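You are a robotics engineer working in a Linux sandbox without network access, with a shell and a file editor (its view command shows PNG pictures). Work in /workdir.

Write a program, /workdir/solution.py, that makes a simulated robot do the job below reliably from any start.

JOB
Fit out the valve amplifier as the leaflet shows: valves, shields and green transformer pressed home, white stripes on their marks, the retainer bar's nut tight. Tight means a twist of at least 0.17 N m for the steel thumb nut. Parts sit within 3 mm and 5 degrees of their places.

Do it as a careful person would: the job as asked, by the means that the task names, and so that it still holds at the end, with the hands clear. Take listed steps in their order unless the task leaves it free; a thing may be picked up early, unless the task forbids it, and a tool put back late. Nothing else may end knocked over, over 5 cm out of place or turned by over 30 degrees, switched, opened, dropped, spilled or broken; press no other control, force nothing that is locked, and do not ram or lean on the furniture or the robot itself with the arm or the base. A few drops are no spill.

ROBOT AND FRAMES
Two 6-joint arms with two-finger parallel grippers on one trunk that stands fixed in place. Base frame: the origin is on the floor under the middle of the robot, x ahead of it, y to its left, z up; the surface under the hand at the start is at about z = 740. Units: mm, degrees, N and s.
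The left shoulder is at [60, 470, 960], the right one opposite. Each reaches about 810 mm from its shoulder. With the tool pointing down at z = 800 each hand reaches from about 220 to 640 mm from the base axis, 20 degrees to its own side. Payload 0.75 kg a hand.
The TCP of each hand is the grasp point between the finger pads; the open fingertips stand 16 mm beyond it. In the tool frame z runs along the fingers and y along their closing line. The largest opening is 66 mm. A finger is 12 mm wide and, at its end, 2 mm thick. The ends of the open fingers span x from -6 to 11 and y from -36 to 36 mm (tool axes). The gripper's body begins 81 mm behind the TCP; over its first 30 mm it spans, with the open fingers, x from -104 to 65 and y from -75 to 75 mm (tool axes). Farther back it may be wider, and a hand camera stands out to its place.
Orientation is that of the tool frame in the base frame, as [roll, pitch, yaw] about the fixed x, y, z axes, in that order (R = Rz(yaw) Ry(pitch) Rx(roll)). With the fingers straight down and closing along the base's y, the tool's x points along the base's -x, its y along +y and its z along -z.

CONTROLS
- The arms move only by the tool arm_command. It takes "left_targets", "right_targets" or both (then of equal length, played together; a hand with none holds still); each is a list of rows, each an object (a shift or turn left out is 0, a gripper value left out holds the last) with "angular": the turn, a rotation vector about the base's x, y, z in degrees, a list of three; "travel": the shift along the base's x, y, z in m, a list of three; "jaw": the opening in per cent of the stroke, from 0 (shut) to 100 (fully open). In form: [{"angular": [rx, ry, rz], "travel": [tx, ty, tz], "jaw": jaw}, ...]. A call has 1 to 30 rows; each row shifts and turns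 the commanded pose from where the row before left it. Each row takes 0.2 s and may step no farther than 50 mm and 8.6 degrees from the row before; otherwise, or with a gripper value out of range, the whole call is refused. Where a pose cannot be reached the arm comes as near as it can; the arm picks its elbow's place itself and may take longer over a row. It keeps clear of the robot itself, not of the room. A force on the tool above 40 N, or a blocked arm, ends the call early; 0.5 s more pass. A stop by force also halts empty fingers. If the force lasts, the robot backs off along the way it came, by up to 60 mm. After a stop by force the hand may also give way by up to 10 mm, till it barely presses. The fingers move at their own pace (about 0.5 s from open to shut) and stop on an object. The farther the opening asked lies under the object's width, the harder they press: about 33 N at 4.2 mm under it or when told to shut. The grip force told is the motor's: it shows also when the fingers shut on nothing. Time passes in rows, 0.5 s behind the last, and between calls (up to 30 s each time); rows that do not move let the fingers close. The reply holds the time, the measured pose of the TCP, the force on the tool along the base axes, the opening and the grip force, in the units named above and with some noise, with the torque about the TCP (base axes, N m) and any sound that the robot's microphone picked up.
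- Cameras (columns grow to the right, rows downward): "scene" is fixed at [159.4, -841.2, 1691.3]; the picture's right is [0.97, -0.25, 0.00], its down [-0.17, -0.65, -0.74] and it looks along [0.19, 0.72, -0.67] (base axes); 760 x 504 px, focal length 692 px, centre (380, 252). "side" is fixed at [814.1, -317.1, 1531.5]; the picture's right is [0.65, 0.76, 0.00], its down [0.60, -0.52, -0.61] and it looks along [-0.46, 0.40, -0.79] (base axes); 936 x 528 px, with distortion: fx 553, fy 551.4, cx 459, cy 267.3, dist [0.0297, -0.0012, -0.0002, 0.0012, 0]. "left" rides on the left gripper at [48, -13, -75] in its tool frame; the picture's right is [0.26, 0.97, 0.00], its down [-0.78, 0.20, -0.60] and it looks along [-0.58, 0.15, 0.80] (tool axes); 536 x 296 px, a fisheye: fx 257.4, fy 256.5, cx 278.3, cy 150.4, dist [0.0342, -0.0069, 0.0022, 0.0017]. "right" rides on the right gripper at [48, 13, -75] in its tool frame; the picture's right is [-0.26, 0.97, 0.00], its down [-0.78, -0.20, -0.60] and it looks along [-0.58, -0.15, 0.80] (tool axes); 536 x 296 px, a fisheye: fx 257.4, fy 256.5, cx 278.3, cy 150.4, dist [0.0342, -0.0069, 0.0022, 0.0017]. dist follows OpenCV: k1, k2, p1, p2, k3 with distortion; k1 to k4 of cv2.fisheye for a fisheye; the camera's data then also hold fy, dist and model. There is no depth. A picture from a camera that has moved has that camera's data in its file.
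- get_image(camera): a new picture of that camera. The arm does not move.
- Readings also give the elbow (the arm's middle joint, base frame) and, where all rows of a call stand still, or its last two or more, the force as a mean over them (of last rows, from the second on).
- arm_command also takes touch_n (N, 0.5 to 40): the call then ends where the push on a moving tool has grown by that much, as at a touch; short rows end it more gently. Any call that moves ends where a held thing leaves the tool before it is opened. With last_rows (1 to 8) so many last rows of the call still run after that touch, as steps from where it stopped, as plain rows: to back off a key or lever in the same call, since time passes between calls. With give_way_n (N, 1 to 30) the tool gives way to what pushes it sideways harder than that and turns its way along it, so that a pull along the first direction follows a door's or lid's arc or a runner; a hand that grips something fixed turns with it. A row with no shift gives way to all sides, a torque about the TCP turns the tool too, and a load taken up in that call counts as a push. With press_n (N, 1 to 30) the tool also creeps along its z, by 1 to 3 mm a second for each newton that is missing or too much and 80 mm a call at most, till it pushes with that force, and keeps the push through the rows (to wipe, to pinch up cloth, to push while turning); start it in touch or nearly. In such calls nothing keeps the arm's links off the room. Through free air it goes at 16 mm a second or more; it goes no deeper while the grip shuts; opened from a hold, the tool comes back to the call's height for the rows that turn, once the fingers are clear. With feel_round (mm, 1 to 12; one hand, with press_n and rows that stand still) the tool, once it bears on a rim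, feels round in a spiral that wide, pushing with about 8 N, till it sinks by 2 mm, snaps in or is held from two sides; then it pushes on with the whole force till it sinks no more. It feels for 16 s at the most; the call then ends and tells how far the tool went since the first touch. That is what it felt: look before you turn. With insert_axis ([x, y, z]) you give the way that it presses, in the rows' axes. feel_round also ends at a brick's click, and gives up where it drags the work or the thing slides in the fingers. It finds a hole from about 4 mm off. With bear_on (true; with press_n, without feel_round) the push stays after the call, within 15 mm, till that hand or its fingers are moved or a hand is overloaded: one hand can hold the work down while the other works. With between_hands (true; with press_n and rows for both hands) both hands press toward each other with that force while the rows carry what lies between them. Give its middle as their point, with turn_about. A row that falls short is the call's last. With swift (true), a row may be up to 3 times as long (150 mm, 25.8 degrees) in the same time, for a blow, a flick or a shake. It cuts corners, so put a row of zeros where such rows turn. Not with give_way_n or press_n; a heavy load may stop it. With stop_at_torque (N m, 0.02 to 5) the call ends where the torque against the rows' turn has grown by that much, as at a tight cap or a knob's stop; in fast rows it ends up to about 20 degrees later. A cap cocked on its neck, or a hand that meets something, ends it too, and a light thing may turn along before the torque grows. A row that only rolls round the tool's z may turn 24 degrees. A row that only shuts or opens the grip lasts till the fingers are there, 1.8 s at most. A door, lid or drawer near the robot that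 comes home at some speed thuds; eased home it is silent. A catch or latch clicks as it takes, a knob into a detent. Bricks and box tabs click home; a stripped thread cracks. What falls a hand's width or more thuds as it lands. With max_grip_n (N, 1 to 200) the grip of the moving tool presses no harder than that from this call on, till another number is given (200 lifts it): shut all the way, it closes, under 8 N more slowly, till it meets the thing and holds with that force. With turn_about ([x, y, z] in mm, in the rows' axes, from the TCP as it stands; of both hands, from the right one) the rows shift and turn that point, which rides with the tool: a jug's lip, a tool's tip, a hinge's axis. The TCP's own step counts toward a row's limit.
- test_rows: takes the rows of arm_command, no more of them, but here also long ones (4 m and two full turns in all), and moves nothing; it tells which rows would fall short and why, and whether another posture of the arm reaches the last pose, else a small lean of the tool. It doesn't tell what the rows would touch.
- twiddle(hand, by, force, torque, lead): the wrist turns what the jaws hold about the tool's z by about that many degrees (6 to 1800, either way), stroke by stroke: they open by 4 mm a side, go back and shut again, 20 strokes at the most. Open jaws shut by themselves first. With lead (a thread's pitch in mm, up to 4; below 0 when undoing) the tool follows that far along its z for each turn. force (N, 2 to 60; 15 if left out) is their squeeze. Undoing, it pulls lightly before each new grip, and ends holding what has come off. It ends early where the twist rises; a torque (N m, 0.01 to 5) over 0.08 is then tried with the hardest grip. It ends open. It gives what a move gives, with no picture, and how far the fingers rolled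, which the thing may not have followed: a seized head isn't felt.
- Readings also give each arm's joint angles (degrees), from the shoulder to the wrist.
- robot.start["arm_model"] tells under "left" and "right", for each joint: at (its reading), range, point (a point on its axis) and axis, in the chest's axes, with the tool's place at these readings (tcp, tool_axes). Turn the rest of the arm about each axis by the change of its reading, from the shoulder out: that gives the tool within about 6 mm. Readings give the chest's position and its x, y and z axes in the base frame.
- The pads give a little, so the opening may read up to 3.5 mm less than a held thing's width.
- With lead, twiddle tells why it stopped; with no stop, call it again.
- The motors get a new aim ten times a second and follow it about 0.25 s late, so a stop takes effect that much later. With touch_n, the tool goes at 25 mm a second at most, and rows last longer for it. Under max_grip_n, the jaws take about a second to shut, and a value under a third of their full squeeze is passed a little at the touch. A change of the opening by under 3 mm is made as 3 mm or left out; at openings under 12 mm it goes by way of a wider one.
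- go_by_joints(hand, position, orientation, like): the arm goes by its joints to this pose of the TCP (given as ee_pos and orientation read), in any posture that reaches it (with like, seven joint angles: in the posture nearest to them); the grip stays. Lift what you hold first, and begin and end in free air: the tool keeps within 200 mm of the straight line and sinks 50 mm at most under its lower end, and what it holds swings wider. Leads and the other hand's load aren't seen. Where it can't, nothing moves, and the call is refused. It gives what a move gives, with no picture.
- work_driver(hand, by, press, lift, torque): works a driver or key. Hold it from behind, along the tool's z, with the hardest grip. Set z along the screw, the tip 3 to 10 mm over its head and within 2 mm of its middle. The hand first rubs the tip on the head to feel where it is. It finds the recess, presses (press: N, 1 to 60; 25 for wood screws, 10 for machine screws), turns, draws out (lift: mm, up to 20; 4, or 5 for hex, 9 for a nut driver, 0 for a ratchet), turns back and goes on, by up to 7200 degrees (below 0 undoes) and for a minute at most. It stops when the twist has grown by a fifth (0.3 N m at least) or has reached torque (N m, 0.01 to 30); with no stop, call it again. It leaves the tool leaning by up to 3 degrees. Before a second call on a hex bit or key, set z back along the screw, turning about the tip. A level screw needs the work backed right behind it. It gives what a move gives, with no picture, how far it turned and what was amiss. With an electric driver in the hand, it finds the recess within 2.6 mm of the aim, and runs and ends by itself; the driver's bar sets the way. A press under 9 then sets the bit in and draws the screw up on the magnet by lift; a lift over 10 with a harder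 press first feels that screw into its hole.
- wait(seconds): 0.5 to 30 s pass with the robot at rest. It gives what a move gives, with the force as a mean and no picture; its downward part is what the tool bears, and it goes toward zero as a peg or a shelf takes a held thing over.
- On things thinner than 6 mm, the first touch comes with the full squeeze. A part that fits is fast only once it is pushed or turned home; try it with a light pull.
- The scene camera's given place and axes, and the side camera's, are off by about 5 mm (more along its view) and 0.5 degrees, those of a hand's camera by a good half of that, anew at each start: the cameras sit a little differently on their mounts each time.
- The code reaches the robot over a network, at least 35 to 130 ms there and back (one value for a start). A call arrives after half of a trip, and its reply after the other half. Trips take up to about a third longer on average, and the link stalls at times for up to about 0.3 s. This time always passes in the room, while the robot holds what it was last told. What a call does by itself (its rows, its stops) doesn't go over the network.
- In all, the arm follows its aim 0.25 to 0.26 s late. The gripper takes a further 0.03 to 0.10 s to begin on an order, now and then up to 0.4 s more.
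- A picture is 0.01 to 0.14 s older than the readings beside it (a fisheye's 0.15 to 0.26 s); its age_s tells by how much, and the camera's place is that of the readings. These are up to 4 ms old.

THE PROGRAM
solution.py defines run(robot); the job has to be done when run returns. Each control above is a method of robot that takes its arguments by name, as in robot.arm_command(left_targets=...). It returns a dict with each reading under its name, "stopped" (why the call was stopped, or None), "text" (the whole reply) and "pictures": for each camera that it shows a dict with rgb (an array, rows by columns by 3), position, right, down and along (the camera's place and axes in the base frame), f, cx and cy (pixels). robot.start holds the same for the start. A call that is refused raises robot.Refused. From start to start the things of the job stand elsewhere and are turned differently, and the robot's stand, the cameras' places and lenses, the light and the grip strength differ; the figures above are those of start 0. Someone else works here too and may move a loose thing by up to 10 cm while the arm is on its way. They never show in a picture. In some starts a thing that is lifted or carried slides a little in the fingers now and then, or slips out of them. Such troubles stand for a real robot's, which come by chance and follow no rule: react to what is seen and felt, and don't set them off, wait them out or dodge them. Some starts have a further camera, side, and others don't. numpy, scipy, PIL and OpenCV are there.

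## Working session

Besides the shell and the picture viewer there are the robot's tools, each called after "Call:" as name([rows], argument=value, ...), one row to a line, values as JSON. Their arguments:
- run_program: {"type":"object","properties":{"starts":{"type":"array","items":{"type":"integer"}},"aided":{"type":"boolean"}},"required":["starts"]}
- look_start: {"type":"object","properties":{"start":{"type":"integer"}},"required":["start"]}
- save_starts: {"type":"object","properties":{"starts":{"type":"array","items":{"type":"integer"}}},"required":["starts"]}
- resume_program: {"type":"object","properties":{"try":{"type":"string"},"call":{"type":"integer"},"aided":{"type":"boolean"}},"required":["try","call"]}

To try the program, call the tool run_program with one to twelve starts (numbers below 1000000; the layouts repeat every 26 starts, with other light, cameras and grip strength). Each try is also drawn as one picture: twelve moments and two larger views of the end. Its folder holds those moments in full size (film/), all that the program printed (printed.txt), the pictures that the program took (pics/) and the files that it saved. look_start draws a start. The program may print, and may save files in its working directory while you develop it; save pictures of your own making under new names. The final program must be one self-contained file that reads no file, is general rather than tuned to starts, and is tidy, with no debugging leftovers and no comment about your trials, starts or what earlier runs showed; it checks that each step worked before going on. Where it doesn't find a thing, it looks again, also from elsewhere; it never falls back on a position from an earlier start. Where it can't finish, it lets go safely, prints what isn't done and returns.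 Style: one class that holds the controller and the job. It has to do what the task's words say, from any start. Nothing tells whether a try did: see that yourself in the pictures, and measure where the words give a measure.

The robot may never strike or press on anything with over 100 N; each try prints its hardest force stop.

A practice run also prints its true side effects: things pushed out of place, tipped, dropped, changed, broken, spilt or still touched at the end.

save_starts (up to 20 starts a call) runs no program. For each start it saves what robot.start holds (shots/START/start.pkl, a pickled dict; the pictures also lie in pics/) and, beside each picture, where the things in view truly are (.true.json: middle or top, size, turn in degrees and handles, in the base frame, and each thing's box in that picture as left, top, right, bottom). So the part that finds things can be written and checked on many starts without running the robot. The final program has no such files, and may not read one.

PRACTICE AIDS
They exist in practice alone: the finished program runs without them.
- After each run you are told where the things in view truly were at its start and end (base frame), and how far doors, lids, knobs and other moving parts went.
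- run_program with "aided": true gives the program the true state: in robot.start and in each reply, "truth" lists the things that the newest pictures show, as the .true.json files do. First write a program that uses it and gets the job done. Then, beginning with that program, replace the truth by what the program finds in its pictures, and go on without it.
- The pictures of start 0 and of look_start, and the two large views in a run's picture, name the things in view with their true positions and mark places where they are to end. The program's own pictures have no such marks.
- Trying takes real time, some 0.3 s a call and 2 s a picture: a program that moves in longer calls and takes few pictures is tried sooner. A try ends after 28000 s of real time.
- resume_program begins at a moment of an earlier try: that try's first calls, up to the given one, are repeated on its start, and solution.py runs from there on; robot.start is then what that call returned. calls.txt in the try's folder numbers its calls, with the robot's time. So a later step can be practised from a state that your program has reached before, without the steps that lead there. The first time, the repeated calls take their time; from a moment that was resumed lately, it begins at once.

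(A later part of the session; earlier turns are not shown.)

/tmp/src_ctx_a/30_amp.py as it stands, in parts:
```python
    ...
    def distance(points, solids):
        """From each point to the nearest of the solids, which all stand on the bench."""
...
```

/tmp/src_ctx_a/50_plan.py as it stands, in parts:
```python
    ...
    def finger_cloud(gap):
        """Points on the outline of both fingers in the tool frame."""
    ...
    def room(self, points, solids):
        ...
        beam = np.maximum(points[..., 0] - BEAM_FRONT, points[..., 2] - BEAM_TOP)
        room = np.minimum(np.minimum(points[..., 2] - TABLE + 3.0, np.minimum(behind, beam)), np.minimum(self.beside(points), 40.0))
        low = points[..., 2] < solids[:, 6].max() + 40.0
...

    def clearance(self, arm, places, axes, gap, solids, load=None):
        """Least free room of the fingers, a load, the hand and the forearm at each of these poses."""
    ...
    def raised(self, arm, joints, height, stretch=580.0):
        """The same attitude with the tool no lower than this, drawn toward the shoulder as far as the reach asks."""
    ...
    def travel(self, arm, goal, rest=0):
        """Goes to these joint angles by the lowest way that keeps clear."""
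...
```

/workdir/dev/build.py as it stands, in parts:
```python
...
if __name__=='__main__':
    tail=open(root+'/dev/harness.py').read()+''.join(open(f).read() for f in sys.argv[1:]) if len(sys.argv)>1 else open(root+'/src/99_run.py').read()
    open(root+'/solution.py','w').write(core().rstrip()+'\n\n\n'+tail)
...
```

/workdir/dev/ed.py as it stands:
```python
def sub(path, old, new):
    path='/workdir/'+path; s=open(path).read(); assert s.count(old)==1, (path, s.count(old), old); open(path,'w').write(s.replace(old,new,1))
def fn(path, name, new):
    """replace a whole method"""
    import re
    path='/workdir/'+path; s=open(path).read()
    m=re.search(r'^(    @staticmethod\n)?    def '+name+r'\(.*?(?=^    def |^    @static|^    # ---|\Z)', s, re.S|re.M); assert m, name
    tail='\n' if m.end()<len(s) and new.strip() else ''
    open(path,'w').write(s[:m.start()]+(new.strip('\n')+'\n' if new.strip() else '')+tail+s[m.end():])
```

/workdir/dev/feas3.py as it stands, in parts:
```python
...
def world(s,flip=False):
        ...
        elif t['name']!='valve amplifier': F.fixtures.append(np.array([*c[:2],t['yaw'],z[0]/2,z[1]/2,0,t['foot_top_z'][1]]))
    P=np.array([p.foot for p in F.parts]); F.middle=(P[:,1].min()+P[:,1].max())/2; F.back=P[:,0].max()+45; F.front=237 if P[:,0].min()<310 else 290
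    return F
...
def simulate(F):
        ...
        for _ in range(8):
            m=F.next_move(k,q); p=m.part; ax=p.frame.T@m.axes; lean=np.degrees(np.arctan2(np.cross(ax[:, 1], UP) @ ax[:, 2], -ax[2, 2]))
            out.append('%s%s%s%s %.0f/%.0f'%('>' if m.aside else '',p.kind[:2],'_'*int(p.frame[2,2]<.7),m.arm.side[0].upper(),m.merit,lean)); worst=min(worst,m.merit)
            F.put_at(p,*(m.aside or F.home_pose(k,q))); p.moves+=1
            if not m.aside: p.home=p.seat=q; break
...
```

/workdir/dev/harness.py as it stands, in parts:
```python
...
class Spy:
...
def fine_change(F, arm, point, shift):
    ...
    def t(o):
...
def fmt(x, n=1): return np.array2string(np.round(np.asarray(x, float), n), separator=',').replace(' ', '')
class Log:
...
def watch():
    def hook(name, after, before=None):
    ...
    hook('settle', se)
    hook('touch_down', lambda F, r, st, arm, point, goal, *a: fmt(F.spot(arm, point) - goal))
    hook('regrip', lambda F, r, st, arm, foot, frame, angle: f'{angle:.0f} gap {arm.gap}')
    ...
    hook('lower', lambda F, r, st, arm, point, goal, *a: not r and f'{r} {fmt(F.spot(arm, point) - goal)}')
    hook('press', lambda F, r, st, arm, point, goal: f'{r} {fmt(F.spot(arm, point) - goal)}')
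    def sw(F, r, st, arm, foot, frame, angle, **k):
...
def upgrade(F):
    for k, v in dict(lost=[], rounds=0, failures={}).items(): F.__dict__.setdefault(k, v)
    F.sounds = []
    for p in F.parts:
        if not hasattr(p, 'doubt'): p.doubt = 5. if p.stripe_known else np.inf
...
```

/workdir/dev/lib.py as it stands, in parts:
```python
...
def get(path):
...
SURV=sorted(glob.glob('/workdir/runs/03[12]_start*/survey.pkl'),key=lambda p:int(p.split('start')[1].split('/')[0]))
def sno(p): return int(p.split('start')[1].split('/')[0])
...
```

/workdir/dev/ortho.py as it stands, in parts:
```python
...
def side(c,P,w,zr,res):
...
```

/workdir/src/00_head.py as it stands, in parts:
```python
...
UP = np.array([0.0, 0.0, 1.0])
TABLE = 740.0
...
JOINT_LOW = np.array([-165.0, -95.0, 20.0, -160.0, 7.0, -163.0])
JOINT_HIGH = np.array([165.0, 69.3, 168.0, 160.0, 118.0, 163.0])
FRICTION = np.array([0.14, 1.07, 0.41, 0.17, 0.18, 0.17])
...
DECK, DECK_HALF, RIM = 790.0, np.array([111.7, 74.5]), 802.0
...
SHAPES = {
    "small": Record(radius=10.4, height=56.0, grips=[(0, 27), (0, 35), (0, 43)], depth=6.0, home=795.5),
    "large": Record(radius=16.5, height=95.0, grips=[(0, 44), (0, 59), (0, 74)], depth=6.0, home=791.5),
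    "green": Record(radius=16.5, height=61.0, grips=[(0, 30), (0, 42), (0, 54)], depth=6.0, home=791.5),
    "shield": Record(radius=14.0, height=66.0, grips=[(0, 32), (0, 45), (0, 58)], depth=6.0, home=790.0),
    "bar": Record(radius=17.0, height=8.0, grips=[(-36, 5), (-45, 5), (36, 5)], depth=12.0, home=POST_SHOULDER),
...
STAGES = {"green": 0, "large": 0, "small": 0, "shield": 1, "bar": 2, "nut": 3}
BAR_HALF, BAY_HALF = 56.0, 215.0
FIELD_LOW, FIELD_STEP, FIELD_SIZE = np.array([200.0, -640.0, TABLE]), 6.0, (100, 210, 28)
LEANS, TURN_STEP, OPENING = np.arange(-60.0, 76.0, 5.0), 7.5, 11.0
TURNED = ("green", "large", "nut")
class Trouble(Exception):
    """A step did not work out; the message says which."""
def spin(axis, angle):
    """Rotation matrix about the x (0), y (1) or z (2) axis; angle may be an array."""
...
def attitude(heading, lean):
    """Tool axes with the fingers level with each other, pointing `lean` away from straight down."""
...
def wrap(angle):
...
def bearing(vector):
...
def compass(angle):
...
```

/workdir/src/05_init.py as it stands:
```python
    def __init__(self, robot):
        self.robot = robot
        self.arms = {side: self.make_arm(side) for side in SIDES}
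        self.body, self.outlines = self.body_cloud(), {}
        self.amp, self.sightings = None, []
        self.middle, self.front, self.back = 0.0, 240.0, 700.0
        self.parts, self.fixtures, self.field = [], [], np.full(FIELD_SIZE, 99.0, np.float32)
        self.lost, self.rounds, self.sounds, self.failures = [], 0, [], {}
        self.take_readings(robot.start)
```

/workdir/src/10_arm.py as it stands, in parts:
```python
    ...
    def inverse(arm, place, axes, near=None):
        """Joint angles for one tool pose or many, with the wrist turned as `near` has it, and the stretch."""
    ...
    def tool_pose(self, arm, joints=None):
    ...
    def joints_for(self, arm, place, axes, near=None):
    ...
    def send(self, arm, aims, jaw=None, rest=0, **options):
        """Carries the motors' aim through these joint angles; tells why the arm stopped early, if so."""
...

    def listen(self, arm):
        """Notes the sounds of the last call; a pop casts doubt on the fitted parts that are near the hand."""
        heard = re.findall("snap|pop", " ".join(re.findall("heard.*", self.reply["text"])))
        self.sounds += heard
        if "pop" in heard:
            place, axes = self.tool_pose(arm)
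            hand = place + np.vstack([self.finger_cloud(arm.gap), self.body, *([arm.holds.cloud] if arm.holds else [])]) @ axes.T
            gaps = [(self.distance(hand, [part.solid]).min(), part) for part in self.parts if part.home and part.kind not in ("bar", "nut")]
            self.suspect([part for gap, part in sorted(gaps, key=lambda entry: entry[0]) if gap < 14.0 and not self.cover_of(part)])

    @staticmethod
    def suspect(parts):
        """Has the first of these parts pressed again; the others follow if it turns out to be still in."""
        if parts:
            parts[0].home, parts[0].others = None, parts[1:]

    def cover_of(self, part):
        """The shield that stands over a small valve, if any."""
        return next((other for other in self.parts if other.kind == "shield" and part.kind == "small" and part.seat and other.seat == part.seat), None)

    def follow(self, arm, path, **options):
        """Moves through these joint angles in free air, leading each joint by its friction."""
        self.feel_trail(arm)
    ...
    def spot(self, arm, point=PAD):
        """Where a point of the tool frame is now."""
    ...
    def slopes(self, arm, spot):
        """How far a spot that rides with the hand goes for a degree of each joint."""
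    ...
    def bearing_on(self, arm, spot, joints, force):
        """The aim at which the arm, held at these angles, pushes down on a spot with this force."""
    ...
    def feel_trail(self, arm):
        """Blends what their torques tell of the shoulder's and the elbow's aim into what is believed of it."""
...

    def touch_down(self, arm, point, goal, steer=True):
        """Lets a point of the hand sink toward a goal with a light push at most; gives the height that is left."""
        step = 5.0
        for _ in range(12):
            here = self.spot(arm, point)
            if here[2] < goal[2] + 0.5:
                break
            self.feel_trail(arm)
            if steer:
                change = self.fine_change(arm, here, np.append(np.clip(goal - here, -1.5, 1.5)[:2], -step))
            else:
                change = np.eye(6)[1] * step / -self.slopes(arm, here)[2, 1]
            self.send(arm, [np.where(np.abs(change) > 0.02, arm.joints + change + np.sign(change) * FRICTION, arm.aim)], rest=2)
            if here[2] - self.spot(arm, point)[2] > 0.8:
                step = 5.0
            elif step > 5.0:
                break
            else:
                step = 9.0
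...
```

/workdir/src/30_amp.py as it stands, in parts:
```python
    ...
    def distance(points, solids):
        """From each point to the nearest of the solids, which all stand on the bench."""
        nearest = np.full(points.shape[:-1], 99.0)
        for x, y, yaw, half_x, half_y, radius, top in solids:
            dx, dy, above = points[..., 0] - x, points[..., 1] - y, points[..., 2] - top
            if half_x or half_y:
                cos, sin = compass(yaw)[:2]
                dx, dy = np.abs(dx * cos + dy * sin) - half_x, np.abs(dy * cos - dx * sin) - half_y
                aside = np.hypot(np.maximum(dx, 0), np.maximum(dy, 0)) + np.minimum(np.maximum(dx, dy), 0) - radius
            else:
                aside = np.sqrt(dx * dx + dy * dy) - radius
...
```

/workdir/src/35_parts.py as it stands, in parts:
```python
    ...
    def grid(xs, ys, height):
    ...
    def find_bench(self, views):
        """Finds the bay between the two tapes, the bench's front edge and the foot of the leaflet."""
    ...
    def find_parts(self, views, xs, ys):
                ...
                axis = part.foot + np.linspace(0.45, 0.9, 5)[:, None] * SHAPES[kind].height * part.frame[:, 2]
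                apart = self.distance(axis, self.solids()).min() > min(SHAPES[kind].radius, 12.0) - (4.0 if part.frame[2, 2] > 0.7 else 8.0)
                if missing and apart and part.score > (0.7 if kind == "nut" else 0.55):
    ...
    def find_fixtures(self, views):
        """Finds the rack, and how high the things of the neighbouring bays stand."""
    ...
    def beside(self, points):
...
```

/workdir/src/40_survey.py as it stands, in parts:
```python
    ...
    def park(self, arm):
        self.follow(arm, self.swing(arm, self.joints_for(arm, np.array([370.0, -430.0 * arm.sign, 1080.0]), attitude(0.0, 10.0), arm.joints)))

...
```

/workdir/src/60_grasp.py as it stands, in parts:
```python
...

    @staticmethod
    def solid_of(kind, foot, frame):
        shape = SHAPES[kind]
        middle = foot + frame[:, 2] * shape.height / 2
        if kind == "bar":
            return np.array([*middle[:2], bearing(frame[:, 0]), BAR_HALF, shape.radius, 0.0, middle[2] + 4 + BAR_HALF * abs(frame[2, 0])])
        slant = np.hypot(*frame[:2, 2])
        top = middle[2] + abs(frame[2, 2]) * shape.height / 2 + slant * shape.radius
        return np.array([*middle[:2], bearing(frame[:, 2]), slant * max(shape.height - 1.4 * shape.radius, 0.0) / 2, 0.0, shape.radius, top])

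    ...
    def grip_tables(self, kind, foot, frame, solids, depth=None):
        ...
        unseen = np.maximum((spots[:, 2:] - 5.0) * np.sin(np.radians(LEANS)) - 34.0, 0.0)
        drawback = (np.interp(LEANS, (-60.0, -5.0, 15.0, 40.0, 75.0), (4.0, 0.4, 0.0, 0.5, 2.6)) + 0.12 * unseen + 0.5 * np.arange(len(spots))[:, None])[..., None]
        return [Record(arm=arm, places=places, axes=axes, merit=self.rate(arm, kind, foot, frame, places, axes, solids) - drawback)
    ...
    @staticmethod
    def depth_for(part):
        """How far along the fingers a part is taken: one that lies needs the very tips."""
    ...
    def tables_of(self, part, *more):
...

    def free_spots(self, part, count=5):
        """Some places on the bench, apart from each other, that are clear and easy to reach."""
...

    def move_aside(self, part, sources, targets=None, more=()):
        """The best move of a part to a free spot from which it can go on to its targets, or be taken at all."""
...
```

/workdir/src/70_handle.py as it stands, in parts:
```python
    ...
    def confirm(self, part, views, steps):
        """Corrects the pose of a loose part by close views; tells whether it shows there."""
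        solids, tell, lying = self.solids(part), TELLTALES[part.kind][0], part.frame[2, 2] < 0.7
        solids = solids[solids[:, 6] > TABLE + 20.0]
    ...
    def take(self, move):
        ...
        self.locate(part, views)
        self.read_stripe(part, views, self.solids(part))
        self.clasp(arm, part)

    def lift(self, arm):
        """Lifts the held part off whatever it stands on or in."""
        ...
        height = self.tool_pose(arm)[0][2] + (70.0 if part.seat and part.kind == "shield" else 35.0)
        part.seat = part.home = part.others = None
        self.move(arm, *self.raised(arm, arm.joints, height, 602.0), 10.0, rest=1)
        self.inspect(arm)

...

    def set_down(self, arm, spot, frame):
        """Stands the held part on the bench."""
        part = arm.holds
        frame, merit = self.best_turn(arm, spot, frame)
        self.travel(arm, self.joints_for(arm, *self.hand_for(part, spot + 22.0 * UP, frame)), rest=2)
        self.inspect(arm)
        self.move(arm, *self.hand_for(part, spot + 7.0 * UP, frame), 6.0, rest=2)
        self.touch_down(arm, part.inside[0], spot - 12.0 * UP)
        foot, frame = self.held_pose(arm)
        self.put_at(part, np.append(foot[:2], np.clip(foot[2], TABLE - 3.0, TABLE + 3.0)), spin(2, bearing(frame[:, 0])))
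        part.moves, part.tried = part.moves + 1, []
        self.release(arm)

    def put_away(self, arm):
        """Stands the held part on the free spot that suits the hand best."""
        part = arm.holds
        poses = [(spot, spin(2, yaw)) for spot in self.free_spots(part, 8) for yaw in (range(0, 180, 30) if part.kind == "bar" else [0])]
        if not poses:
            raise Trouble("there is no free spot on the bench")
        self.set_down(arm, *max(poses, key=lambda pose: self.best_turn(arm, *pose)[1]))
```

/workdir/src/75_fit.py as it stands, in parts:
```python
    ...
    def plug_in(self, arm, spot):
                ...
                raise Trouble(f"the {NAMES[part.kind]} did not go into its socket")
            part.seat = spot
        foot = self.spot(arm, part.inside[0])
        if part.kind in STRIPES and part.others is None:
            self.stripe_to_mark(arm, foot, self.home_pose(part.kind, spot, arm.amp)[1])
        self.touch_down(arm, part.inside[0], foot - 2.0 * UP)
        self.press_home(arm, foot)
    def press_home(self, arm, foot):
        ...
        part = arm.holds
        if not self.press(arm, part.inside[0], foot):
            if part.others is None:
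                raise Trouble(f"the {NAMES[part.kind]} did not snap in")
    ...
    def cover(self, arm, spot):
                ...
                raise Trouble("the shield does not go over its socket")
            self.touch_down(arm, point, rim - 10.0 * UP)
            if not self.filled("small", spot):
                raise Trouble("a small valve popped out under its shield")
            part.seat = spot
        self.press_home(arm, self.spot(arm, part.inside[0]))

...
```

```bash
cd /workdir; cp -r src /tmp/src_ctx_b; cd dev; cat > /tmp/p1.py <<'E'
from ed import *
fn('src/10_arm.py','listen','''
    def listen(self, arm):
        """Keeps account by ear: a pop casts doubt on the fitted parts near the hand; a snap takes that back, or else tells that the held part is home."""
        for sound in re.findall("snap|pop", " ".join(re.findall("heard.*", self.reply["text"]))):
            if sound == "pop":
                place, axes = self.tool_pose(arm)
                hand = place + np.vstack([self.finger_cloud(arm.gap), self.body, *([arm.holds.cloud] if arm.holds else [])]) @ axes.T
                fitted = [part for part in self.parts if (part.home or part.others is not None) and STAGES[part.kind] < 2 and not self.cover_of(part)]
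                near = [part for part in self.by_distance(hand, fitted, 14.0)]
                self.pops.append([(part, part.home, part.others) for part in near[:1]])
                self.suspect(near)
            elif self.pops:
                for part, home, others in self.pops.pop():
                    part.home, part.others = home, others
            elif arm.holds and arm.holds.seat:
                arm.holds.home, arm.holds.others = arm.holds.seat, None

    def by_distance(self, points, parts, most):
        """The parts that come this close to some points, the nearest first."""
        gaps = [self.distance(points, [part.solid]).min() for part in parts]
        return [parts[index] for index in np.argsort(gaps) if gaps[index] < most]
''')
sub('src/10_arm.py','near = [part for part in self.by_distance(hand, fitted, 14.0)]','near = self.by_distance(hand, fitted, 14.0)')
fn('src/10_arm.py','cover_of','''
    def cover_of(self, part):
        """The shield that is fast over a small valve, if any."""
        shields = (other for other in self.parts if other.kind == "shield" and (other.home or other.others is not None))
        return next((shield for shield in shields if part.kind == "small" and shield.seat == part.seat), None)
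''')
fn('src/10_arm.py','touch_down','''
    def touch_down(self, arm, point, goal, steer=True):
        """Lets a point of the hand sink toward a goal with a light push at most; gives the height that is left."""
        step, sinking = 5.0, 2.0
        for _ in range(12):
            here = self.spot(arm, point)
            if here[2] < goal[2] + 0.5:
                break
            self.feel_trail(arm)
            change = np.eye(6)[1] * (step - sinking * steer) / -self.slopes(arm, here)[2, 1]
            change += steer * self.fine_change(arm, here, np.append(np.clip(goal - here, -1.5, 1.5)[:2], -sinking))
            self.send(arm, [np.where(np.abs(change) > 0.02, arm.joints + change + np.sign(change) * FRICTION, arm.aim)], rest=2)
            sunk = here[2] - self.spot(arm, point)[2]
            if sunk < 0.8 and step > 5.0:
                break
            step, sinking = (5.0, min(0.7 * sunk, 4.0)) if sunk > 0.8 else (9.0, 0.5)
        return self.spot(arm, point)[2] - goal[2]
''')
fn('src/10_arm.py','press','''
    def press(self, arm, home):
        """Pushes the held part straight down ever harder, till it is heard to be home or no more is allowed."""
        base, part = arm.joints, arm.holds
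        for force in (6.0, 10.0, 13.0, 16.0, 19.0, 22.0, 25.0, 28.0):
            miss = self.spot(arm, part.inside[0]) - home
            if part.home or miss[2] < -7.0 or np.hypot(*miss[:2]) > 7.0 or self.send(arm, [self.bearing_on(arm, home, base, force)], rest=2):
                break
''')
sub('src/05_init.py','self.sounds','self.pops')
sub('src/30_amp.py','''        nearest = np.full(points.shape[:-1], 99.0)
        for x, y, yaw, half_x, half_y, radius, top in solids:
            dx, dy, above = points[..., 0] - x, points[..., 1] - y, points[..., 2] - top
            if half_x or half_y:
                cos, sin = compass(yaw)[:2]
                dx, dy = np.abs(dx * cos + dy * sin) - half_x, np.abs(dy * cos - dx * sin) - half_y
                aside = np.hypot(np.maximum(dx, 0), np.maximum(dy, 0)) + np.minimum(np.maximum(dx, dy), 0) - radius
''','''        xs, ys, zs = np.moveaxis(points, -1, 0).astype(np.float32, order="C")
        nearest = np.full(xs.shape, 99.0, np.float32)
        for x, y, yaw, half_x, half_y, radius, top in np.array(solids).tolist():
            dx, dy, above = xs - x, ys - y, zs - top
            if half_x or half_y:
                cos, sin = compass(yaw)[:2].tolist()
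                dx, dy = np.abs(dx * cos + dy * sin) - half_x, np.abs(dy * cos - dx * sin) - half_y
                aside = np.sqrt(np.maximum(dx, 0) ** 2 + np.maximum(dy, 0) ** 2) + np.minimum(np.maximum(dx, dy), 0) - radius
''')
sub('src/40_survey.py','attitude(0.0, 10.0), arm.joints)))','attitude(0.0, 10.0))))')
sub('src/75_fit.py','''        if not self.press(arm, part.inside[0], foot):
            if part.others is None:''','''        self.press(arm, foot)
        if not part.home:
            if part.others is None:''')
sub('src/75_fit.py','''            self.touch_down(arm, point, rim - 10.0 * UP)
            if not self.filled("small", spot):
                raise Trouble("a small valve popped out under its shield")
            part.seat = spot
''','''            part.seat = spot
            self.touch_down(arm, point, rim - 10.0 * UP)
            if not self.filled("small", spot):
                raise Trouble("a small valve popped out under its shield")
''')
sub('dev/harness.py',"hook('press', lambda F, r, st, arm, point, goal: f'{r} {fmt(F.spot(arm, point) - goal)}')","hook('press', lambda F, r, st, arm, goal: f'{bool(arm.holds.home)} {fmt(F.spot(arm, arm.holds.inside[0]) - goal)} turn {F.turn_of(arm, arm.holds, F.home_pose(arm.holds.kind, arm.holds.seat, arm.amp)[1]):.1f} from {st:.1f}', lambda F, arm, goal: F.turn_of(arm, arm.holds, F.home_pose(arm.holds.kind, arm.holds.seat, arm.amp)[1]))")
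sub('dev/harness.py',"    F.sounds = []\n","    F.pops = []\n")
E
python3 /tmp/p1.py 2>&1 || PYTHONPATH=. python3 /tmp/p1.py; export PYTHONPATH=$PYTHONPATH:.; cat > /tmp/a.py <<'E'
from feas3 import *
import cProfile,pstats
F=world(0); p=F.parts[0]
cProfile.run('for p in F.parts: F.tables_of(p)','/tmp/prof'); pstats.Stats('/tmp/prof').sort_stats('tottime').print_stats(8); print(len(F.body),len(F.finger_cloud(30)))
E
python3 /tmp/a.py | tail -20
```

```text
Traceback (most recent call last):
  File "/tmp/p1.py", line 1, in <module>
    from ed import *
ModuleNotFoundError: No module named 'ed'
Thu Dec 24 06:24:26 2026    /tmp/prof

         20436 function calls in 2.848 seconds

   Ordered by: internal time
   List reduced from 117 to 8 due to restriction <8>

   ncalls  tottime  percall  cumtime  percall filename:lineno(function)
       57    1.079    0.019    1.135    0.020 /tmp/core_8322.py:624(distance)
      354    0.583    0.002    0.583    0.002 {method 'reduce' of 'numpy.ufunc' objects}
       38    0.351    0.009    2.386    0.063 /tmp/core_8322.py:1174(room)
       38    0.292    0.008    0.399    0.011 /tmp/core_8322.py:1021(beside)
       19    0.200    0.011    2.626    0.138 /tmp/core_8322.py:1187(clearance)
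      342    0.091    0.000    0.091    0.000 {method 'astype' of 'numpy.ndarray' objects}
       22    0.085    0.004    2.836    0.129 /tmp/core_8322.py:1258(rate)


304 200
```

```bash
cd /workdir/dev; export PYTHONPATH=$PYTHONPATH:.; cat > /tmp/p2.py <<'E'
from ed import *
sub('src/00_head.py','np.arange(-60.0, 76.0, 5.0)','np.arange(-145.0, 146.0, 5.0)')
sub('src/60_grasp.py','np.interp(LEANS, (-60.0, -5.0, 15.0, 40.0, 75.0), (4.0, 0.4, 0.0, 0.5, 2.6))','np.interp(LEANS, (-90.0, -60.0, -5.0, 15.0, 40.0, 75.0), (3.0, 4.0, 0.4, 0.0, 0.5, 2.6))')
fn('src/60_grasp.py','depth_for','''
    @staticmethod
    def lies(part):
        return part.frame[2, 2] < 0.7

    def depth_for(self, part):
        """How far along the fingers a part is taken: a thin one that lies needs the very tips."""
        return 10.5 if part.kind == "small" and self.lies(part) else SHAPES[part.kind].depth
''')
fn('src/60_grasp.py','tables_of','''
    def tables_of(self, part, solids=None):
        """The grips on a part where it is; those that were tried in vain count less."""
        tables = self.grip_tables(part.kind, part.foot, part.frame, self.solids(part) if solids is None else solids, self.depth_for(part))
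        for table in tables:
            for arm, axes in part.tried:
                table.merit -= 2.0 * (arm is table.arm) * (np.sum(table.axes * axes, axis=(-1, -2)) > 2.8)
        return tables
''')
fn('src/60_grasp.py','free_spots','''
    def free_spots(self, part, count, shunned=()):
        """Some places on the bench, apart from each other, that are clear and easy to reach."""
        cells = self.grid(np.arange(self.front + 35.0, 560.0, 10.0), self.middle + np.arange(-190.0, 191.0, 10.0), TABLE).reshape(-1, 3)
        size = BAR_HALF if part.kind == "bar" else SHAPES[part.kind].radius
        room = np.minimum(self.distance(cells + 5.0 * UP, [*self.solids(), *shunned]), self.beside(cells + 12.0 * UP)) - size
        far = np.max([np.linalg.norm((cells - arm.shoulder)[:, :2], axis=1) for arm in self.arms.values()], axis=0)
        score, spots = np.where(room > 14.0, np.minimum(room, 45.0) - 0.12 * np.maximum(far - 560.0, 0.0), -np.inf), []
        while len(spots) < count and np.isfinite(score.max()):
            spots.append(cells[score.argmax()])
            score[np.linalg.norm(cells - spots[-1], axis=1) < 70.0] = -np.inf
        return spots

    @staticmethod
    def resting_poses(kind, spot, lying=False):
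        """The ways in which a part can stand or lie on a spot of the bench."""
        if lying:
            frames = spin(2, np.arange(0.0, 360.0, 30.0)) @ spin(1, 90.0)
            return [(spot + SHAPES[kind].radius * UP - SHAPES[kind].height / 2 * frame[:, 2], frame) for frame in frames]
        return [(spot, frame) for frame in spin(2, np.arange(0.0, 180.0 if kind == "bar" else 1.0, 30.0))]
''')
fn('src/60_grasp.py','move_aside','''
    def move_aside(self, part, sources, targets=None, more=(), shunned=()):
        """The best move of a part to a free spot from which it can go on; one that cannot be stood up yet is laid down better."""
        solids, depth, best = np.vstack([self.solids(part), *more]), self.depth_for(part), Record(part=part, merit=-99.0, aside=None)
        spots = self.free_spots(part, 5, shunned)
        for lying, spot in [(False, spot) for spot in spots] + [(True, spot) for spot in spots[:3]]:
            if lying and (best.merit > 3.0 or not self.lies(part)):
                break
            goals = self.grip_tables(part.kind, spot, np.eye(3), solids, depth) if lying else targets
            for pose in self.resting_poses(part.kind, spot, lying):
                arrivals = self.grip_tables(part.kind, *pose, solids, depth)
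                tables = self.grip_tables(part.kind, *pose, solids) if self.lies(part) and not lying else arrivals
                move = self.best_move(part, sources, arrivals)
                onward = self.best_move(part, tables, goals or tables, part.kind in TURNED and targets is not None and not lying).merit
                move.merit, move.aside = 0.9 * min(move.merit, onward) + 0.1 * max(move.merit, onward) - lying, pose
                best = max(best, move, key=lambda move: move.merit)
        return best
''')
fn('src/60_grasp.py','next_move','''
    def move_toward(self, part, spot, sources):
        """The best move of a part to its place, or to a spot on the way where it gets a better grip."""
        pose, solids = self.home_pose(part.kind, spot), self.solids(part)
        move = self.best_move(part, sources, self.grip_tables(part.kind, *pose, solids, self.depth_for(part)), part.kind in TURNED)
        if move.merit < 5.0 and part.moves < 4:
            aside = self.move_aside(part, sources, self.grip_tables(part.kind, *pose, solids))
            move = aside if aside.merit > move.merit + 1.5 else move
        return move

    def make_room(self, move, plan, seen=()):
        """A move, or first that of a loose part that is in its way; `plan` gives the move from a part's grips."""
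        part = move.part
        others = [other for other in self.loose() if not any(other is known for known in (part, *seen))]
        blockers = [other for other in others if np.hypot(*(other.foot - part.foot)[:2]) < 15.0 and other.foot[2] > part.foot[2] + 5.0]
        shunned, least = [], -99.0
        if not blockers and move.merit < 3.0:
            free = plan(self.tables_of(part, self.solids(part, *others)))
            if free.merit > move.merit + 1.5:
                hand = free.place + np.vstack([self.finger_cloud(2.0 * SHAPES[part.kind].radius + OPENING), self.body]) @ free.axes.T
                blockers, least = [other for other in self.by_distance(hand, others, 14.0) if other.moves < 3], max(move.merit, -3.0)
                shunned = [(*(free.place - 70.0 * free.axes[:, 2])[:2], 0.0, 0.0, 0.0, 75.0, DECK)]
        for other in blockers:
            def away(sources, other=other):
                return self.move_aside(other, sources, shunned=shunned)

            first = away(self.tables_of(other))
            first = first if seen else self.make_room(first, away, [part])
            if first.merit > least:
                return first
        return move

    def rescue(self, part, filled):
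        """The move aside of a part that would be hard to get at once a place is filled, if that helps."""
        fixed = self.solids(*self.loose())
        later = max(table.merit.max() for table in self.tables_of(part, np.vstack([fixed, filled])))
        if later > 4.0 or later > max(table.merit.max() for table in self.tables_of(part, fixed)) - 0.3:
            return None

        def away(sources):
            return self.move_aside(part, sources, more=[filled])

        move = self.make_room(away(self.tables_of(part)), away)
        return move if move.merit > max(later - 2.0, -3.0) else None

    def next_move(self, kind, spot):
        """What to carry next toward filling a place: the part itself, or something that has to be set aside first."""
        for part in self.parts:
            if part.kind == kind and part.seat == spot:
                shield = self.cover_of(part)
                return self.move_aside(shield, self.tables_of(shield)) if shield else self.grip_in_place(part)
        if not self.loose(kind):
            raise Trouble("it is not to be seen")
        options = [self.move_toward(part, spot, self.tables_of(part)) for part in self.loose(kind)]
        best = max(options, key=lambda move: min(move.merit, 6.0) + 0.01 * move.part.foot[0] - 1.5 * bool(move.aside) - 0.7 * move.part.misses)
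        move = self.make_room(best, lambda sources: self.move_toward(best.part, spot, sources))
        others = [part for part in self.loose() if part is not move.part and part.moves < 2 and not move.aside]
        return next(filter(None, (self.rescue(part, self.home_solid(kind, spot)) for part in others)), move)
''')
sub('src/70_handle.py','''        part.seat = part.home = part.others = None
        self.move(arm, *self.raised(arm, arm.joints, height, 602.0), 10.0, rest=1)
''','''        part.seat = None
        self.move(arm, *self.raised(arm, arm.joints, height, 602.0), 10.0, rest=1)
        part.home, part.others, self.pops = None, None, []
''')
sub('src/70_handle.py','''        self.read_stripe(part, views, self.solids(part))
        self.clasp(arm, part)
''','''        self.read_stripe(part, views, self.solids(part))
        self.clasp(arm, part)
        self.pops = []
''')
sub('src/70_handle.py','TELLTALES[part.kind][0], part.frame[2, 2] < 0.7','TELLTALES[part.kind][0], self.lies(part)')
sub('src/35_parts.py','(4.0 if part.frame[2, 2] > 0.7 else 8.0)','(8.0 if self.lies(part) else 4.0)')
fn('src/70_handle.py','set_down','''
    def set_down(self, arm, spot, frame):
        """Puts the held part on the bench."""
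        part = arm.holds
        frame, merit = self.best_turn(arm, spot, frame)
        self.travel(arm, self.joints_for(arm, *self.hand_for(part, spot + 22.0 * UP, frame)), rest=2)
        self.inspect(arm)
        self.move(arm, *self.hand_for(part, spot + 7.0 * UP, frame), 6.0, rest=2)
        self.touch_down(arm, part.inside[0], spot - 12.0 * UP)
        foot = self.held_pose(arm)[0]
        self.put_at(part, np.append(foot[:2], np.clip(foot[2], spot[2] - 3.0, spot[2] + 3.0)), frame)
        part.moves, part.tried, part.doubt = part.moves + 1, [], np.hypot(part.doubt, 2.0)
        self.release(arm)
''')
fn('src/70_handle.py','put_away','''
    def put_away(self, arm):
        """Puts the held part on the free spot that suits the hand best."""
        part = arm.holds
        poses = [pose for spot in self.free_spots(part, 8) for lying in {False, self.lies(part)} for pose in self.resting_poses(part.kind, spot, lying)]
        if not poses:
            raise Trouble("there is no free spot on the bench")
        self.set_down(arm, *max(poses, key=lambda pose: self.best_turn(arm, *pose)[1] + 6.0 * pose[1][2, 2]))
''')
sub('dev/feas3.py',"m=F.next_move(k,q); p=m.part;","m=F.next_move(k,q); p=m.part\n            if m.merit<-50: out.append('STUCK '+p.kind); worst=-99; F.put_at(p,*F.home_pose(k,q)); p.home=p.seat=q; break\n           ")
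sub('dev/feas3.py',"m.arm.side[0].upper(),m.merit,lean))","m.arm.side[0].upper()+'_'*bool(m.aside and m.aside[1][2,2]<.7),m.merit,lean))")
sub('dev/feas3.py',"    P=np.array([p.foot for p in F.parts])","""    if not any(t['name']=='valve rack' for t in th) or not any(t['name']=='wooden rest' for t in th):
        sv=[p for p in SURV if sno(p)==s]
        if sv:
            G,d=get(sv[0]); G.parts=[]; G.fixtures=[]; G.find_bench(d['views']); G.find_fixtures(d['views']); dy=wrap(bearing(G.amp[1][:,0])-a['yaw'])
            if not any(t['name']=='valve rack' for t in th):
                for r in G.fixtures: r[:2]+=(F.amp[0]-G.amp[0])[:2]; F.fixtures.append(r)
        b=F.loose('bar')[0]; F.fixtures.append(np.array([*b.foot[:2], bearing(b.frame[:, 0]), 20.0, 24.0, 0.0, TABLE + 20.0]))
    P=np.array([p.foot for p in F.parts])""")
E
python3 /tmp/p2.py; (python3 feas3.py 1 3 18 > /tmp/f1.txt &  python3 feas3.py 6 4 15 > /tmp/f2.txt; wait); cat /tmp/f1.txt /tmp/f2.txt
```

```text
1 102s yaw76 WORST -6.6 smL 9/40 | smL 10/15 | >sm_R_ -7/115 | >sm_R 4/60 | smL 8/50 | >laR 11/15 | >grR 10/35 | grL 9/5 | laL 7/40 | laL 11/15 | shL 9/10 | shL 9/20 | shL 9/15 | baL 6/15 | nuL 7/0
3 64s yaw-89 WORST -11.4 >grR 3/55 | laR 7/45 | grR 10/25 | >smR 10/40 | >smR 9/40 | smL 9/45 | smL 10/0 | smL -2/25 | laL 10/20 | shL 9/15 | shL 9/15 | shL 9/15 | baL 6/30 | >nuL -11/20 | nuL 5/25
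18 196s yaw-88 WORST 1.2 laL 7/35 | grL 11/15 | smL 10/15 | >laR 11/25 | >smR 2/50 | smL 10/15 | >laL 11/15 | >baL 3/0 | sm_L 1/-70 | laL 10/10 | shL 8/15 | shL 9/15 | >shR 6/50 | shL 9/15 | baL 4/0 | nuL 7/5
6 214s yaw-85 WORST -21.2 >laL -3/40 | laL 5/35 | grL 10/35 | >sm_R_ 3/90 | >sm_R 6/55 | smL 10/15 | >sm_R_ 3/90 | >sm_R 6/55 | smL 11/15 | >sm_R_ -21/130 | >sm_R 5/60 | smL 11/15 | laL 10/20 | shL 9/15 | shL 9/15 | shL 9/15 | baL 6/30 | nuL 5/25
4 227s yaw-89 WORST 2.8 smL 11/15 | >laR 10/35 | smR 3/50 | >shL 10/15 | >shL 10/15 | >laL 10/25 | >sm_R_ 3/-90 | sm_R 3/60 | grR 11/15 | >laR 10/20 | laL 9/20 | laR 10/20 | shL 9/25 | shL 9/15 | shL 9/15 | baR 6/30 | nuR 4/25
15 105s yaw-174 WORST -1.8 >laR 6/20 | laR 4/40 | >smR 8/15 | smL 8/45 | smL 5/60 | sm_R -2/70 | grR 9/40 | laR 11/20 | >shR 5/30 | shL 4/45 | shL 8/40 | shL 8/30 | baR 6/25 | nuR 4/30
```

```bash
cd /workdir/dev; export PYTHONPATH=$PYTHONPATH:.; cat > why.py <<'E'
from feas3 import *
def why(F,p,solids=None,n=4):
    solids=F.solids(*F.loose()) if solids is None else solids
    for T in F.tables_of(p,solids):
        arm=T.arm; order=np.argsort(-T.merit,axis=None)[:n]
        for o in order:
            i=np.unravel_index(o,T.merit.shape)
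            if T.merit[i]<-50: break
            P,A=T.places[i],T.axes[i]; j,st=F.inverse(arm,P,A); fing=P+F.finger_cloud(2*SHAPES[p.kind].radius+OPENING)@A.T; body=P+F.body@A.T
            df=[F.distance(fing,[s]).min() for s in solids]; db=[F.distance(body,[s]).min() for s in solids]
            k=np.argmin(db); kb=F.distance(body,[solids[k]]).argmin()
            print(p.kind,arm.side,'merit %.1f'%T.merit[i],'grip',i[0],'lean',LEANS[i[1]],'z',A[:,2].round(2),'y',A[:,1].round(2),'stretch %.0f'%st,'j',j.round(0),'finger %.1f'%min(df),solids[np.argmin(df)][[0,1,6]].round(0),'body %.1f'%min(db),solids[k][[0,1,6]].round(0),F.body[kb].round(0),'room f %.1f b %.1f'%(F.room(fing,solids[:1]).min(),F.room(body,solids[:1]).min()),'clear %.1f'%F.clearance(arm,P,A,2*SHAPES[p.kind].radius+OPENING,solids))
if __name__=='__main__':
    F=world(3); why(F,F.loose('nut')[0]); why(F,max(F.loose('small'),key=lambda p:p.foot[1]))
    F=world(1); why(F,[p for p in F.loose() if F.lies(p)][0])
    F=world(6); why(F,max(F.loose('small'),key=lambda p:p.foot[0])); why(F,max(F.loose('large'),key=lambda p:p.foot[0]))
E
python3 why.py
```

```text
nut left merit -15.5 grip 0 lean 20.0 z [ 0.2  -0.28 -0.94] y [0.81 0.59 0.  ] stretch 592 j [ 26.  67.  36.  11.  59. -33.] finger 4.7 [502. 114. 790.] body -5.5 [541. 192. 850.] [ 62. -24. -92.] room f 4.7 b 17.9 clear -11.5
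nut left merit -16.1 grip 0 lean 25.0 z [ 0.41  0.1  -0.91] y [-0.23  0.97  0.  ] stretch 593 j [ 34.  68.  35. -21.  61.  55.] finger 4.5 [502. 114. 790.] body -5.8 [541. 192. 850.] [ 20.  57. -95.] room f 4.5 b 10.4 clear -11.8
nut left merit -16.3 grip 0 lean 25.0 z [ 0.25 -0.34 -0.91] y [0.81 0.59 0.  ] stretch 577 j [ 25.  63.  47.  16.  50. -37.] finger 2.8 [502. 114. 790.] body -9.2 [541. 192. 850.] [ 20. -57. -95.] room f 2.8 b 10.4 clear -15.2
nut left merit -18.5 grip 0 lean 25.0 z [ 0.2  -0.37 -0.91] y [0.88 0.48 0.  ] stretch 583 j [ 24.  65.  43.  19.  54. -46.] finger 2.8 [502. 114. 790.] body -10.2 [541. 192. 850.] [ 20. -57. -82.] room f 2.8 b 10.4 clear -16.2
small left merit -3.5 grip 2 lean -20.0 z [ 0.21 -0.27 -0.94] y [-0.79 -0.61  0.  ] stretch 594 j [ 25.  64.  34.  10.  64. 150.] finger 10.5 [541. 192. 850.] body 8.8 [541. 192. 850.] [-20.  57. -68.] room f 32.0 b 40.0 clear 2.8
small left merit -3.5 grip 2 lean 25.0 z [ 0.21 -0.37 -0.91] y [0.87 0.5  0.  ] stretch 589 j [ 24.  63.  38.  17.  59. -42.] finger 12.9 [541. 192. 850.] body 6.1 [541. 192. 850.] [ 62. -24. -81.] room f 33.7 b 40.0 clear 0.1
small left merit -4.4 grip 2 lean 25.0 z [ 0.16 -0.39 -0.91] y [0.92 0.38 0.  ] stretch 597 j [ 23.  66.  31.  19.  65. -50.] finger 16.0 [541. 192. 850.] body 6.9 [541. 192. 850.] [ 20. -76. -68.] room f 34.3 b 40.0 clear 0.9
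small left merit -5.4 grip 2 lean 30.0 z [ 0.25 -0.43 -0.87] y [0.87 0.5  0.  ] stretch 576 j [ 23.  59.  47.  23.  51. -48.] finger 10.4 [541. 192. 850.] body 2.6 [541. 192. 850.] [ 20. -76. -68.] room f 31.8 b 40.0 clear -3.4
small left merit -24.1 grip 0 lean -100.0 z [ 0.62 -0.1  -0.78] y [ 0.72 -0.34  0.61] stretch 578 j [ 51.  66.  46. -37.  44. -39.] finger -13.8 [495. 150. 790.] body -9.4 [495. 150. 790.] [ 20. -76. -68.] room f -13.8 b -9.4 clear -15.4
small left merit -24.7 grip 0 lean 105.0 z [ 0.64 -0.01 -0.77] y [-0.72  0.34 -0.61] stretch 585 j [ 52.  69.  41. -40.  50. 143.] finger -12.7 [495. 150. 790.] body -8.4 [495. 150. 790.] [-20.  76. -68.] room f -12.7 b -8.4 clear -14.4
small left merit -24.8 grip 0 lean 95.0 z [ 0.49 -0.13 -0.86] y [-0.78  0.37 -0.5 ] stretch 586 j [ 48.  67.  40. -21.  48. 125.] finger -15.3 [495. 150. 790.] body -9.7 [438.  85. 850.] [-20.  76. -95.] room f -15.3 b -7.5 clear -15.7
small left merit -25.3 grip 0 lean -90.0 z [ 0.45 -0.21 -0.87] y [ 0.78 -0.37  0.5 ] stretch 581 j [ 47.  65.  44. -16.  44. -60.] finger -17.2 [495. 150. 790.] body -9.0 [495. 150. 790.] [ 20. -76. -68.] room f -17.2 b -9.0 clear -17.2
small right merit -0.6 grip 0 lean 125.0 z [ 0.34  0.47 -0.81] y [-0.9   0.42 -0.13] stretch 569 j [ 42.  62.  52.  14.  32. -35.] finger 2.9 [470. -82. 762.] body 17.7 [470. -82. 762.] [ 62.  24. -70.] room f 3.2 b 36.7 clear 2.9
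small right merit -2.2 grip 0 lean 120.0 z [ 0.31  0.41 -0.86] y [-0.9   0.42 -0.13] stretch 582 j [ 42.  65.  43.   8.  41. -29.] finger 4.6 [495. 150. 790.] body 25.7 [470. -82. 762.] [ 62.  24. -70.] room f 3.5 b 34.4 clear 3.5
small right merit -2.8 grip 0 lean 130.0 z [ 0.36  0.54 -0.76] y [-0.9   0.42 -0.13] stretch 557 j [ 41.  61.  58.  25.  24. -46.] finger 1.0 [470. -82. 762.] body 9.4 [470. -82. 762.] [ 62.  24. -70.] room f 3.0 b 34.4 clear 1.0
small right merit -3.0 grip 0 lean -120.0 z [ 0.41  0.36 -0.84] y [ 0.88 -0.41  0.26] stretch 569 j [ 44.  62.  51.  -3.  33. 158.] finger 4.0 [495. 150. 790.] body 9.8 [470. -82. 762.] [-112.  -30.  -90.] room f 2.4 b 25.8 clear 2.4
small left merit -38.4 grip 0 lean 130.0 z [ 0.58 -0.4  -0.71] y [ 0.16  0.91 -0.38] stretch 584 j [ 42.  69.  43. -13.  24.  50.] finger -11.6 [526. 155. 790.] body -23.6 [526. 155. 790.] [ 20.  76. -68.] room f -11.6 b -23.6 clear -29.6
small left merit -41.9 grip 0 lean -140.0 z [ 0.73 -0.3  -0.62] y [-0.17 -0.95  0.26] stretch 577 j [ 46.  69.  47. -53.  24. -95.] finger -10.5 [526. 155. 790.] body -27.9 [526. 155. 790.] [-20. -76. -68.] room f -10.5 b -27.9 clear -33.9
small left merit -42.4 grip 0 lean -130.0 z [ 0.58 -0.4  -0.71] y [-0.16 -0.91  0.38] stretch 581 j [  43.   69.   44.  -15.   23. -128.] finger -15.1 [526. 155. 790.] body -27.2 [526. 155. 790.] [-20. -76. -68.] room f -15.1 b -27.2 clear -33.2
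small left merit -43.1 grip 0 lean 135.0 z [ 0.65 -0.39 -0.65] y [ 0.16  0.91 -0.38] stretch 576 j [ 43.  68.  48. -31.  19.  68.] finger -14.3 [526. 155. 790.] body -28.9 [526. 155. 790.] [ 20.  76. -68.] room f -14.3 b -28.9 clear -34.9
small right merit -25.4 grip 0 lean 130.0 z [ 0.7   0.27 -0.66] y [0.15 0.85 0.5 ] stretch 579 j [ 45.  68.  46. -44.  27.  99.] finger -16.8 [528. -61. 762.] body -7.4 [528. -61. 762.] [ 20. -76. -68.] room f -3.5 b 17.6 clear -16.8
small right merit -25.5 grip 0 lean 120.0 z [ 0.57  0.34 -0.75] y [0.15 0.85 0.5 ] stretch 587 j [ 42.  69.  40. -15.  30.  71.] finger -16.1 [528. -61. 762.] body 1.5 [528. -61. 762.] [ 20. -76. -68.] room f -3.1 b 26.5 clear -16.1
small right merit -26.1 grip 0 lean 125.0 z [ 0.64  0.3  -0.71] y [0.15 0.85 0.5 ] stretch 582 j [ 44.  68.  44. -29.  27.  84.] finger -17.3 [528. -61. 762.] body -2.8 [528. -61. 762.] [ 20. -76. -68.] room f -3.3 b 22.2 clear -17.3
small right merit -26.3 grip 0 lean 120.0 z [ 0.58  0.43 -0.69] y [0.14 0.78 0.61] stretch 572 j [ 41.  66.  50. -11.  18.  70.] finger -17.5 [528. -61. 762.] body -11.1 [528. -61. 762.] [ 20. -76. -68.] room f -4.5 b 13.9 clear -17.5
large left merit -5.9 grip 1 lean 40.0 z [ 0.63 -0.14 -0.77] y [0.22 0.98 0.  ] stretch 595 j [ 39.  68.  33. -24.  44.  39.] finger 19.3 [526. 155. 790.] body 5.4 [569. 122. 884.] [ 20.  38. -95.] room f 19.3 b 28.8 clear -0.6
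large left merit -6.1 grip 0 lean 45.0 z [ 0.58 -0.41 -0.71] y [0.57 0.82 0.  ] stretch 570 j [35. 62. 51.  1. 22. -1.] finger 0.3 [572.  85. 802.] body 1.4 [566. 158. 802.] [ 62.  24. -81.] room f 1.9 b 5.5 clear -4.6
large left merit -6.6 grip 1 lean 50.0 z [ 0.32 -0.69 -0.64] y [0.91 0.42 0.  ] stretch 585 j [ 27.  66.  42.  48.  40. -67.] finger 5.8 [572.  85. 802.] body 4.6 [569. 122. 884.] [ 20. -38. -95.] room f 8.0 b 12.2 clear -1.4
large left merit -6.9 grip 1 lean 45.0 z [ 0.58 -0.41 -0.71] y [0.57 0.82 0.  ] stretch 570 j [35. 60. 51.  1. 24. -1.] finger 12.0 [526. 155. 790.] body 1.4 [569. 122. 884.] [ 62.   8. -70.] room f 12.0 b 20.5 clear -4.6
```

```bash
cd /workdir/dev; export PYTHONPATH=$PYTHONPATH:.; python3 - <<'E'
from ed import *
sub('src/50_plan.py','points[..., 2] - TABLE + 3.0','points[..., 2] - TABLE + 6.0')
E
cat > /tmp/a.py <<'E'
from feas3 import *
F=world(3); p=F.loose('nut')[0]; so=F.solids(*F.loose()); arm=F.arms['left']
for h in (11,13.5):
 for off in (0,-10,10,-18,18):
  for roll in (0,-10,10):
    T=spin(2,np.arange(0,360,3.75)); A=T@attitude(0.,np.arange(-50,51,2.5))[:,None]@spin(0,roll)
    P=p.foot+h*UP-A@(3,off,12); j,st=F.inverse(arm,P,A); ok=(st<599)&np.all((j>JOINT_LOW)&(j<JOINT_HIGH),-1)
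    c=F.clearance(arm,P[ok],A[ok],35+2*abs(off),so); i=c.argmax()
    print(h,off,roll,'%.1f'%c[i],A[ok][i][:,2],A[ok][i][:,1],st[ok][i].round(),j[ok][i].round())
E
python3 /tmp/a.py; python3 feas3.py 1
```

```text
11 0 0 -11.2 [ 0.19 -0.28 -0.94] [0.83 0.56 0.  ] 593.0 [ 25.  68.  35.  12.  61. -35.]
11 0 -10 -10.8 [ 0.12 -0.4  -0.91] [-0.78 -0.6   0.16] 593.0 [ 22.  69.  35.  21.  62. 144.]
11 0 10 -9.0 [ 0.14 -0.39 -0.91] [ 0.74  0.65 -0.16] 594.0 [ 23.  69.  34.  20.  61. -31.]
11 -10 0 -9.3 [ 0.21 -0.27 -0.94] [0.79 0.61 0.  ] 596.0 [ 25.  69.  32.  10.  61. -31.]
11 -10 -10 -8.3 [ 0.28 -0.13 -0.95] [0.83 0.53 0.17] 596.0 [ 28.  69.  32.  -1.  61. -30.]
11 -10 10 -5.6 [ 0.17 -0.38 -0.91] [ 0.7   0.7  -0.16] 593.0 [ 22.  69.  35.  19.  60. -28.]
11 10 0 -8.0 [ 0.42  0.06 -0.91] [-0.13  0.99  0.  ] 593.0 [ 34.  68.  35. -19.  59.  49.]
11 10 -10 -9.8 [ 0.2  -0.4  -0.89] [-0.7  -0.69  0.16] 581.0 [ 22.  64.  45.  22.  53. 148.]
11 10 10 -9.8 [ 0.34 -0.07 -0.94] [-0.27  0.95 -0.17] 594.0 [31. 68. 34. -8. 59. 51.]
11 -18 0 -7.4 [ 0.25 -0.29 -0.92] [0.75 0.66 0.  ] 589.0 [ 24.  66.  39.  11.  55. -29.]
11 -18 -10 -9.4 [ 0.31 -0.15 -0.94] [0.79 0.59 0.17] 592.0 [ 27.  67.  36.  -1.  57. -27.]
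11 -18 10 -4.8 [ 0.19 -0.37 -0.91] [ 0.65  0.74 -0.16] 592.0 [ 22.  68.  36.  18.  58. -25.]
11 18 0 -7.6 [ 0.42  0.03 -0.91] [-0.07  1.    0.  ] 594.0 [ 34.  69.  34. -18.  58.  45.]
11 18 -10 -6.7 [ 0.16 -0.34 -0.93] [-0.65 -0.75  0.16] 594.0 [ 22.  69.  34.  17.  61. 157.]
11 18 10 -8.0 [ 0.37 -0.08 -0.93] [-0.2   0.97 -0.16] 592.0 [32. 67. 36. -9. 56. 49.]
13.5 0 0 -11.2 [ 0.19 -0.28 -0.94] [0.83 0.56 0.  ] 593.0 [ 25.  68.  35.  12.  61. -35.]
13.5 0 -10 -10.8 [ 0.12 -0.4  -0.91] [-0.78 -0.6   0.16] 593.0 [ 22.  68.  35.  21.  62. 144.]
13.5 0 10 -9.0 [ 0.14 -0.39 -0.91] [ 0.74  0.65 -0.16] 594.0 [ 23.  68.  34.  20.  61. -31.]
13.5 -10 0 -7.8 [ 0.21 -0.27 -0.94] [0.79 0.61 0.  ] 596.0 [ 25.  69.  32.  10.  61. -31.]
13.5 -10 -10 -8.3 [ 0.28 -0.13 -0.95] [0.83 0.53 0.17] 596.0 [ 28.  69.  32.  -1.  61. -30.]
13.5 -10 10 -5.6 [ 0.17 -0.38 -0.91] [ 0.7   0.7  -0.16] 593.0 [ 22.  68.  35.  19.  60. -28.]
13.5 10 0 -8.0 [ 0.42  0.06 -0.91] [-0.13  0.99  0.  ] 593.0 [ 34.  68.  35. -19.  59.  49.]
13.5 10 -10 -9.3 [ 0.2  -0.4  -0.89] [-0.7  -0.69  0.16] 581.0 [ 22.  64.  45.  22.  53. 148.]
13.5 10 10 -9.8 [ 0.34 -0.07 -0.94] [-0.27  0.95 -0.17] 594.0 [31. 68. 34. -8. 59. 51.]
13.5 -18 0 -4.3 [ 0.23 -0.26 -0.94] [0.75 0.66 0.  ] 596.0 [ 25.  69.  32.   9.  61. -27.]
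13.5 -18 -10 -9.4 [ 0.31 -0.15 -0.94] [0.79 0.59 0.17] 592.0 [ 27.  67.  36.  -1.  57. -27.]
13.5 -18 10 -4.3 [ 0.19 -0.37 -0.91] [ 0.65  0.74 -0.16] 592.0 [ 22.  68.  36.  18.  58. -25.]
13.5 18 0 -5.1 [ 0.42  0.03 -0.91] [-0.07  1.    0.  ] 594.0 [ 34.  69.  34. -18.  58.  45.]
13.5 18 -10 -6.7 [ 0.16 -0.34 -0.93] [-0.65 -0.75  0.16] 594.0 [ 22.  69.  34.  17.  62. 157.]
13.5 18 10 -8.0 [ 0.37 -0.08 -0.93] [-0.2   0.97 -0.16] 592.0 [32. 67. 36. -9. 56. 49.]
1 108s yaw76 WORST -6.6 smL 9/40 | smL 10/15 | >sm_R_ -7/115 | >sm_R 5/60 | smL 8/50 | >laR 11/15 | >grR 10/35 | grL 9/5 | laL 7/40 | laL 11/15 | shL 9/10 | shL 9/20 | shL 9/15 | baL 6/15 | nuL 7/0
```

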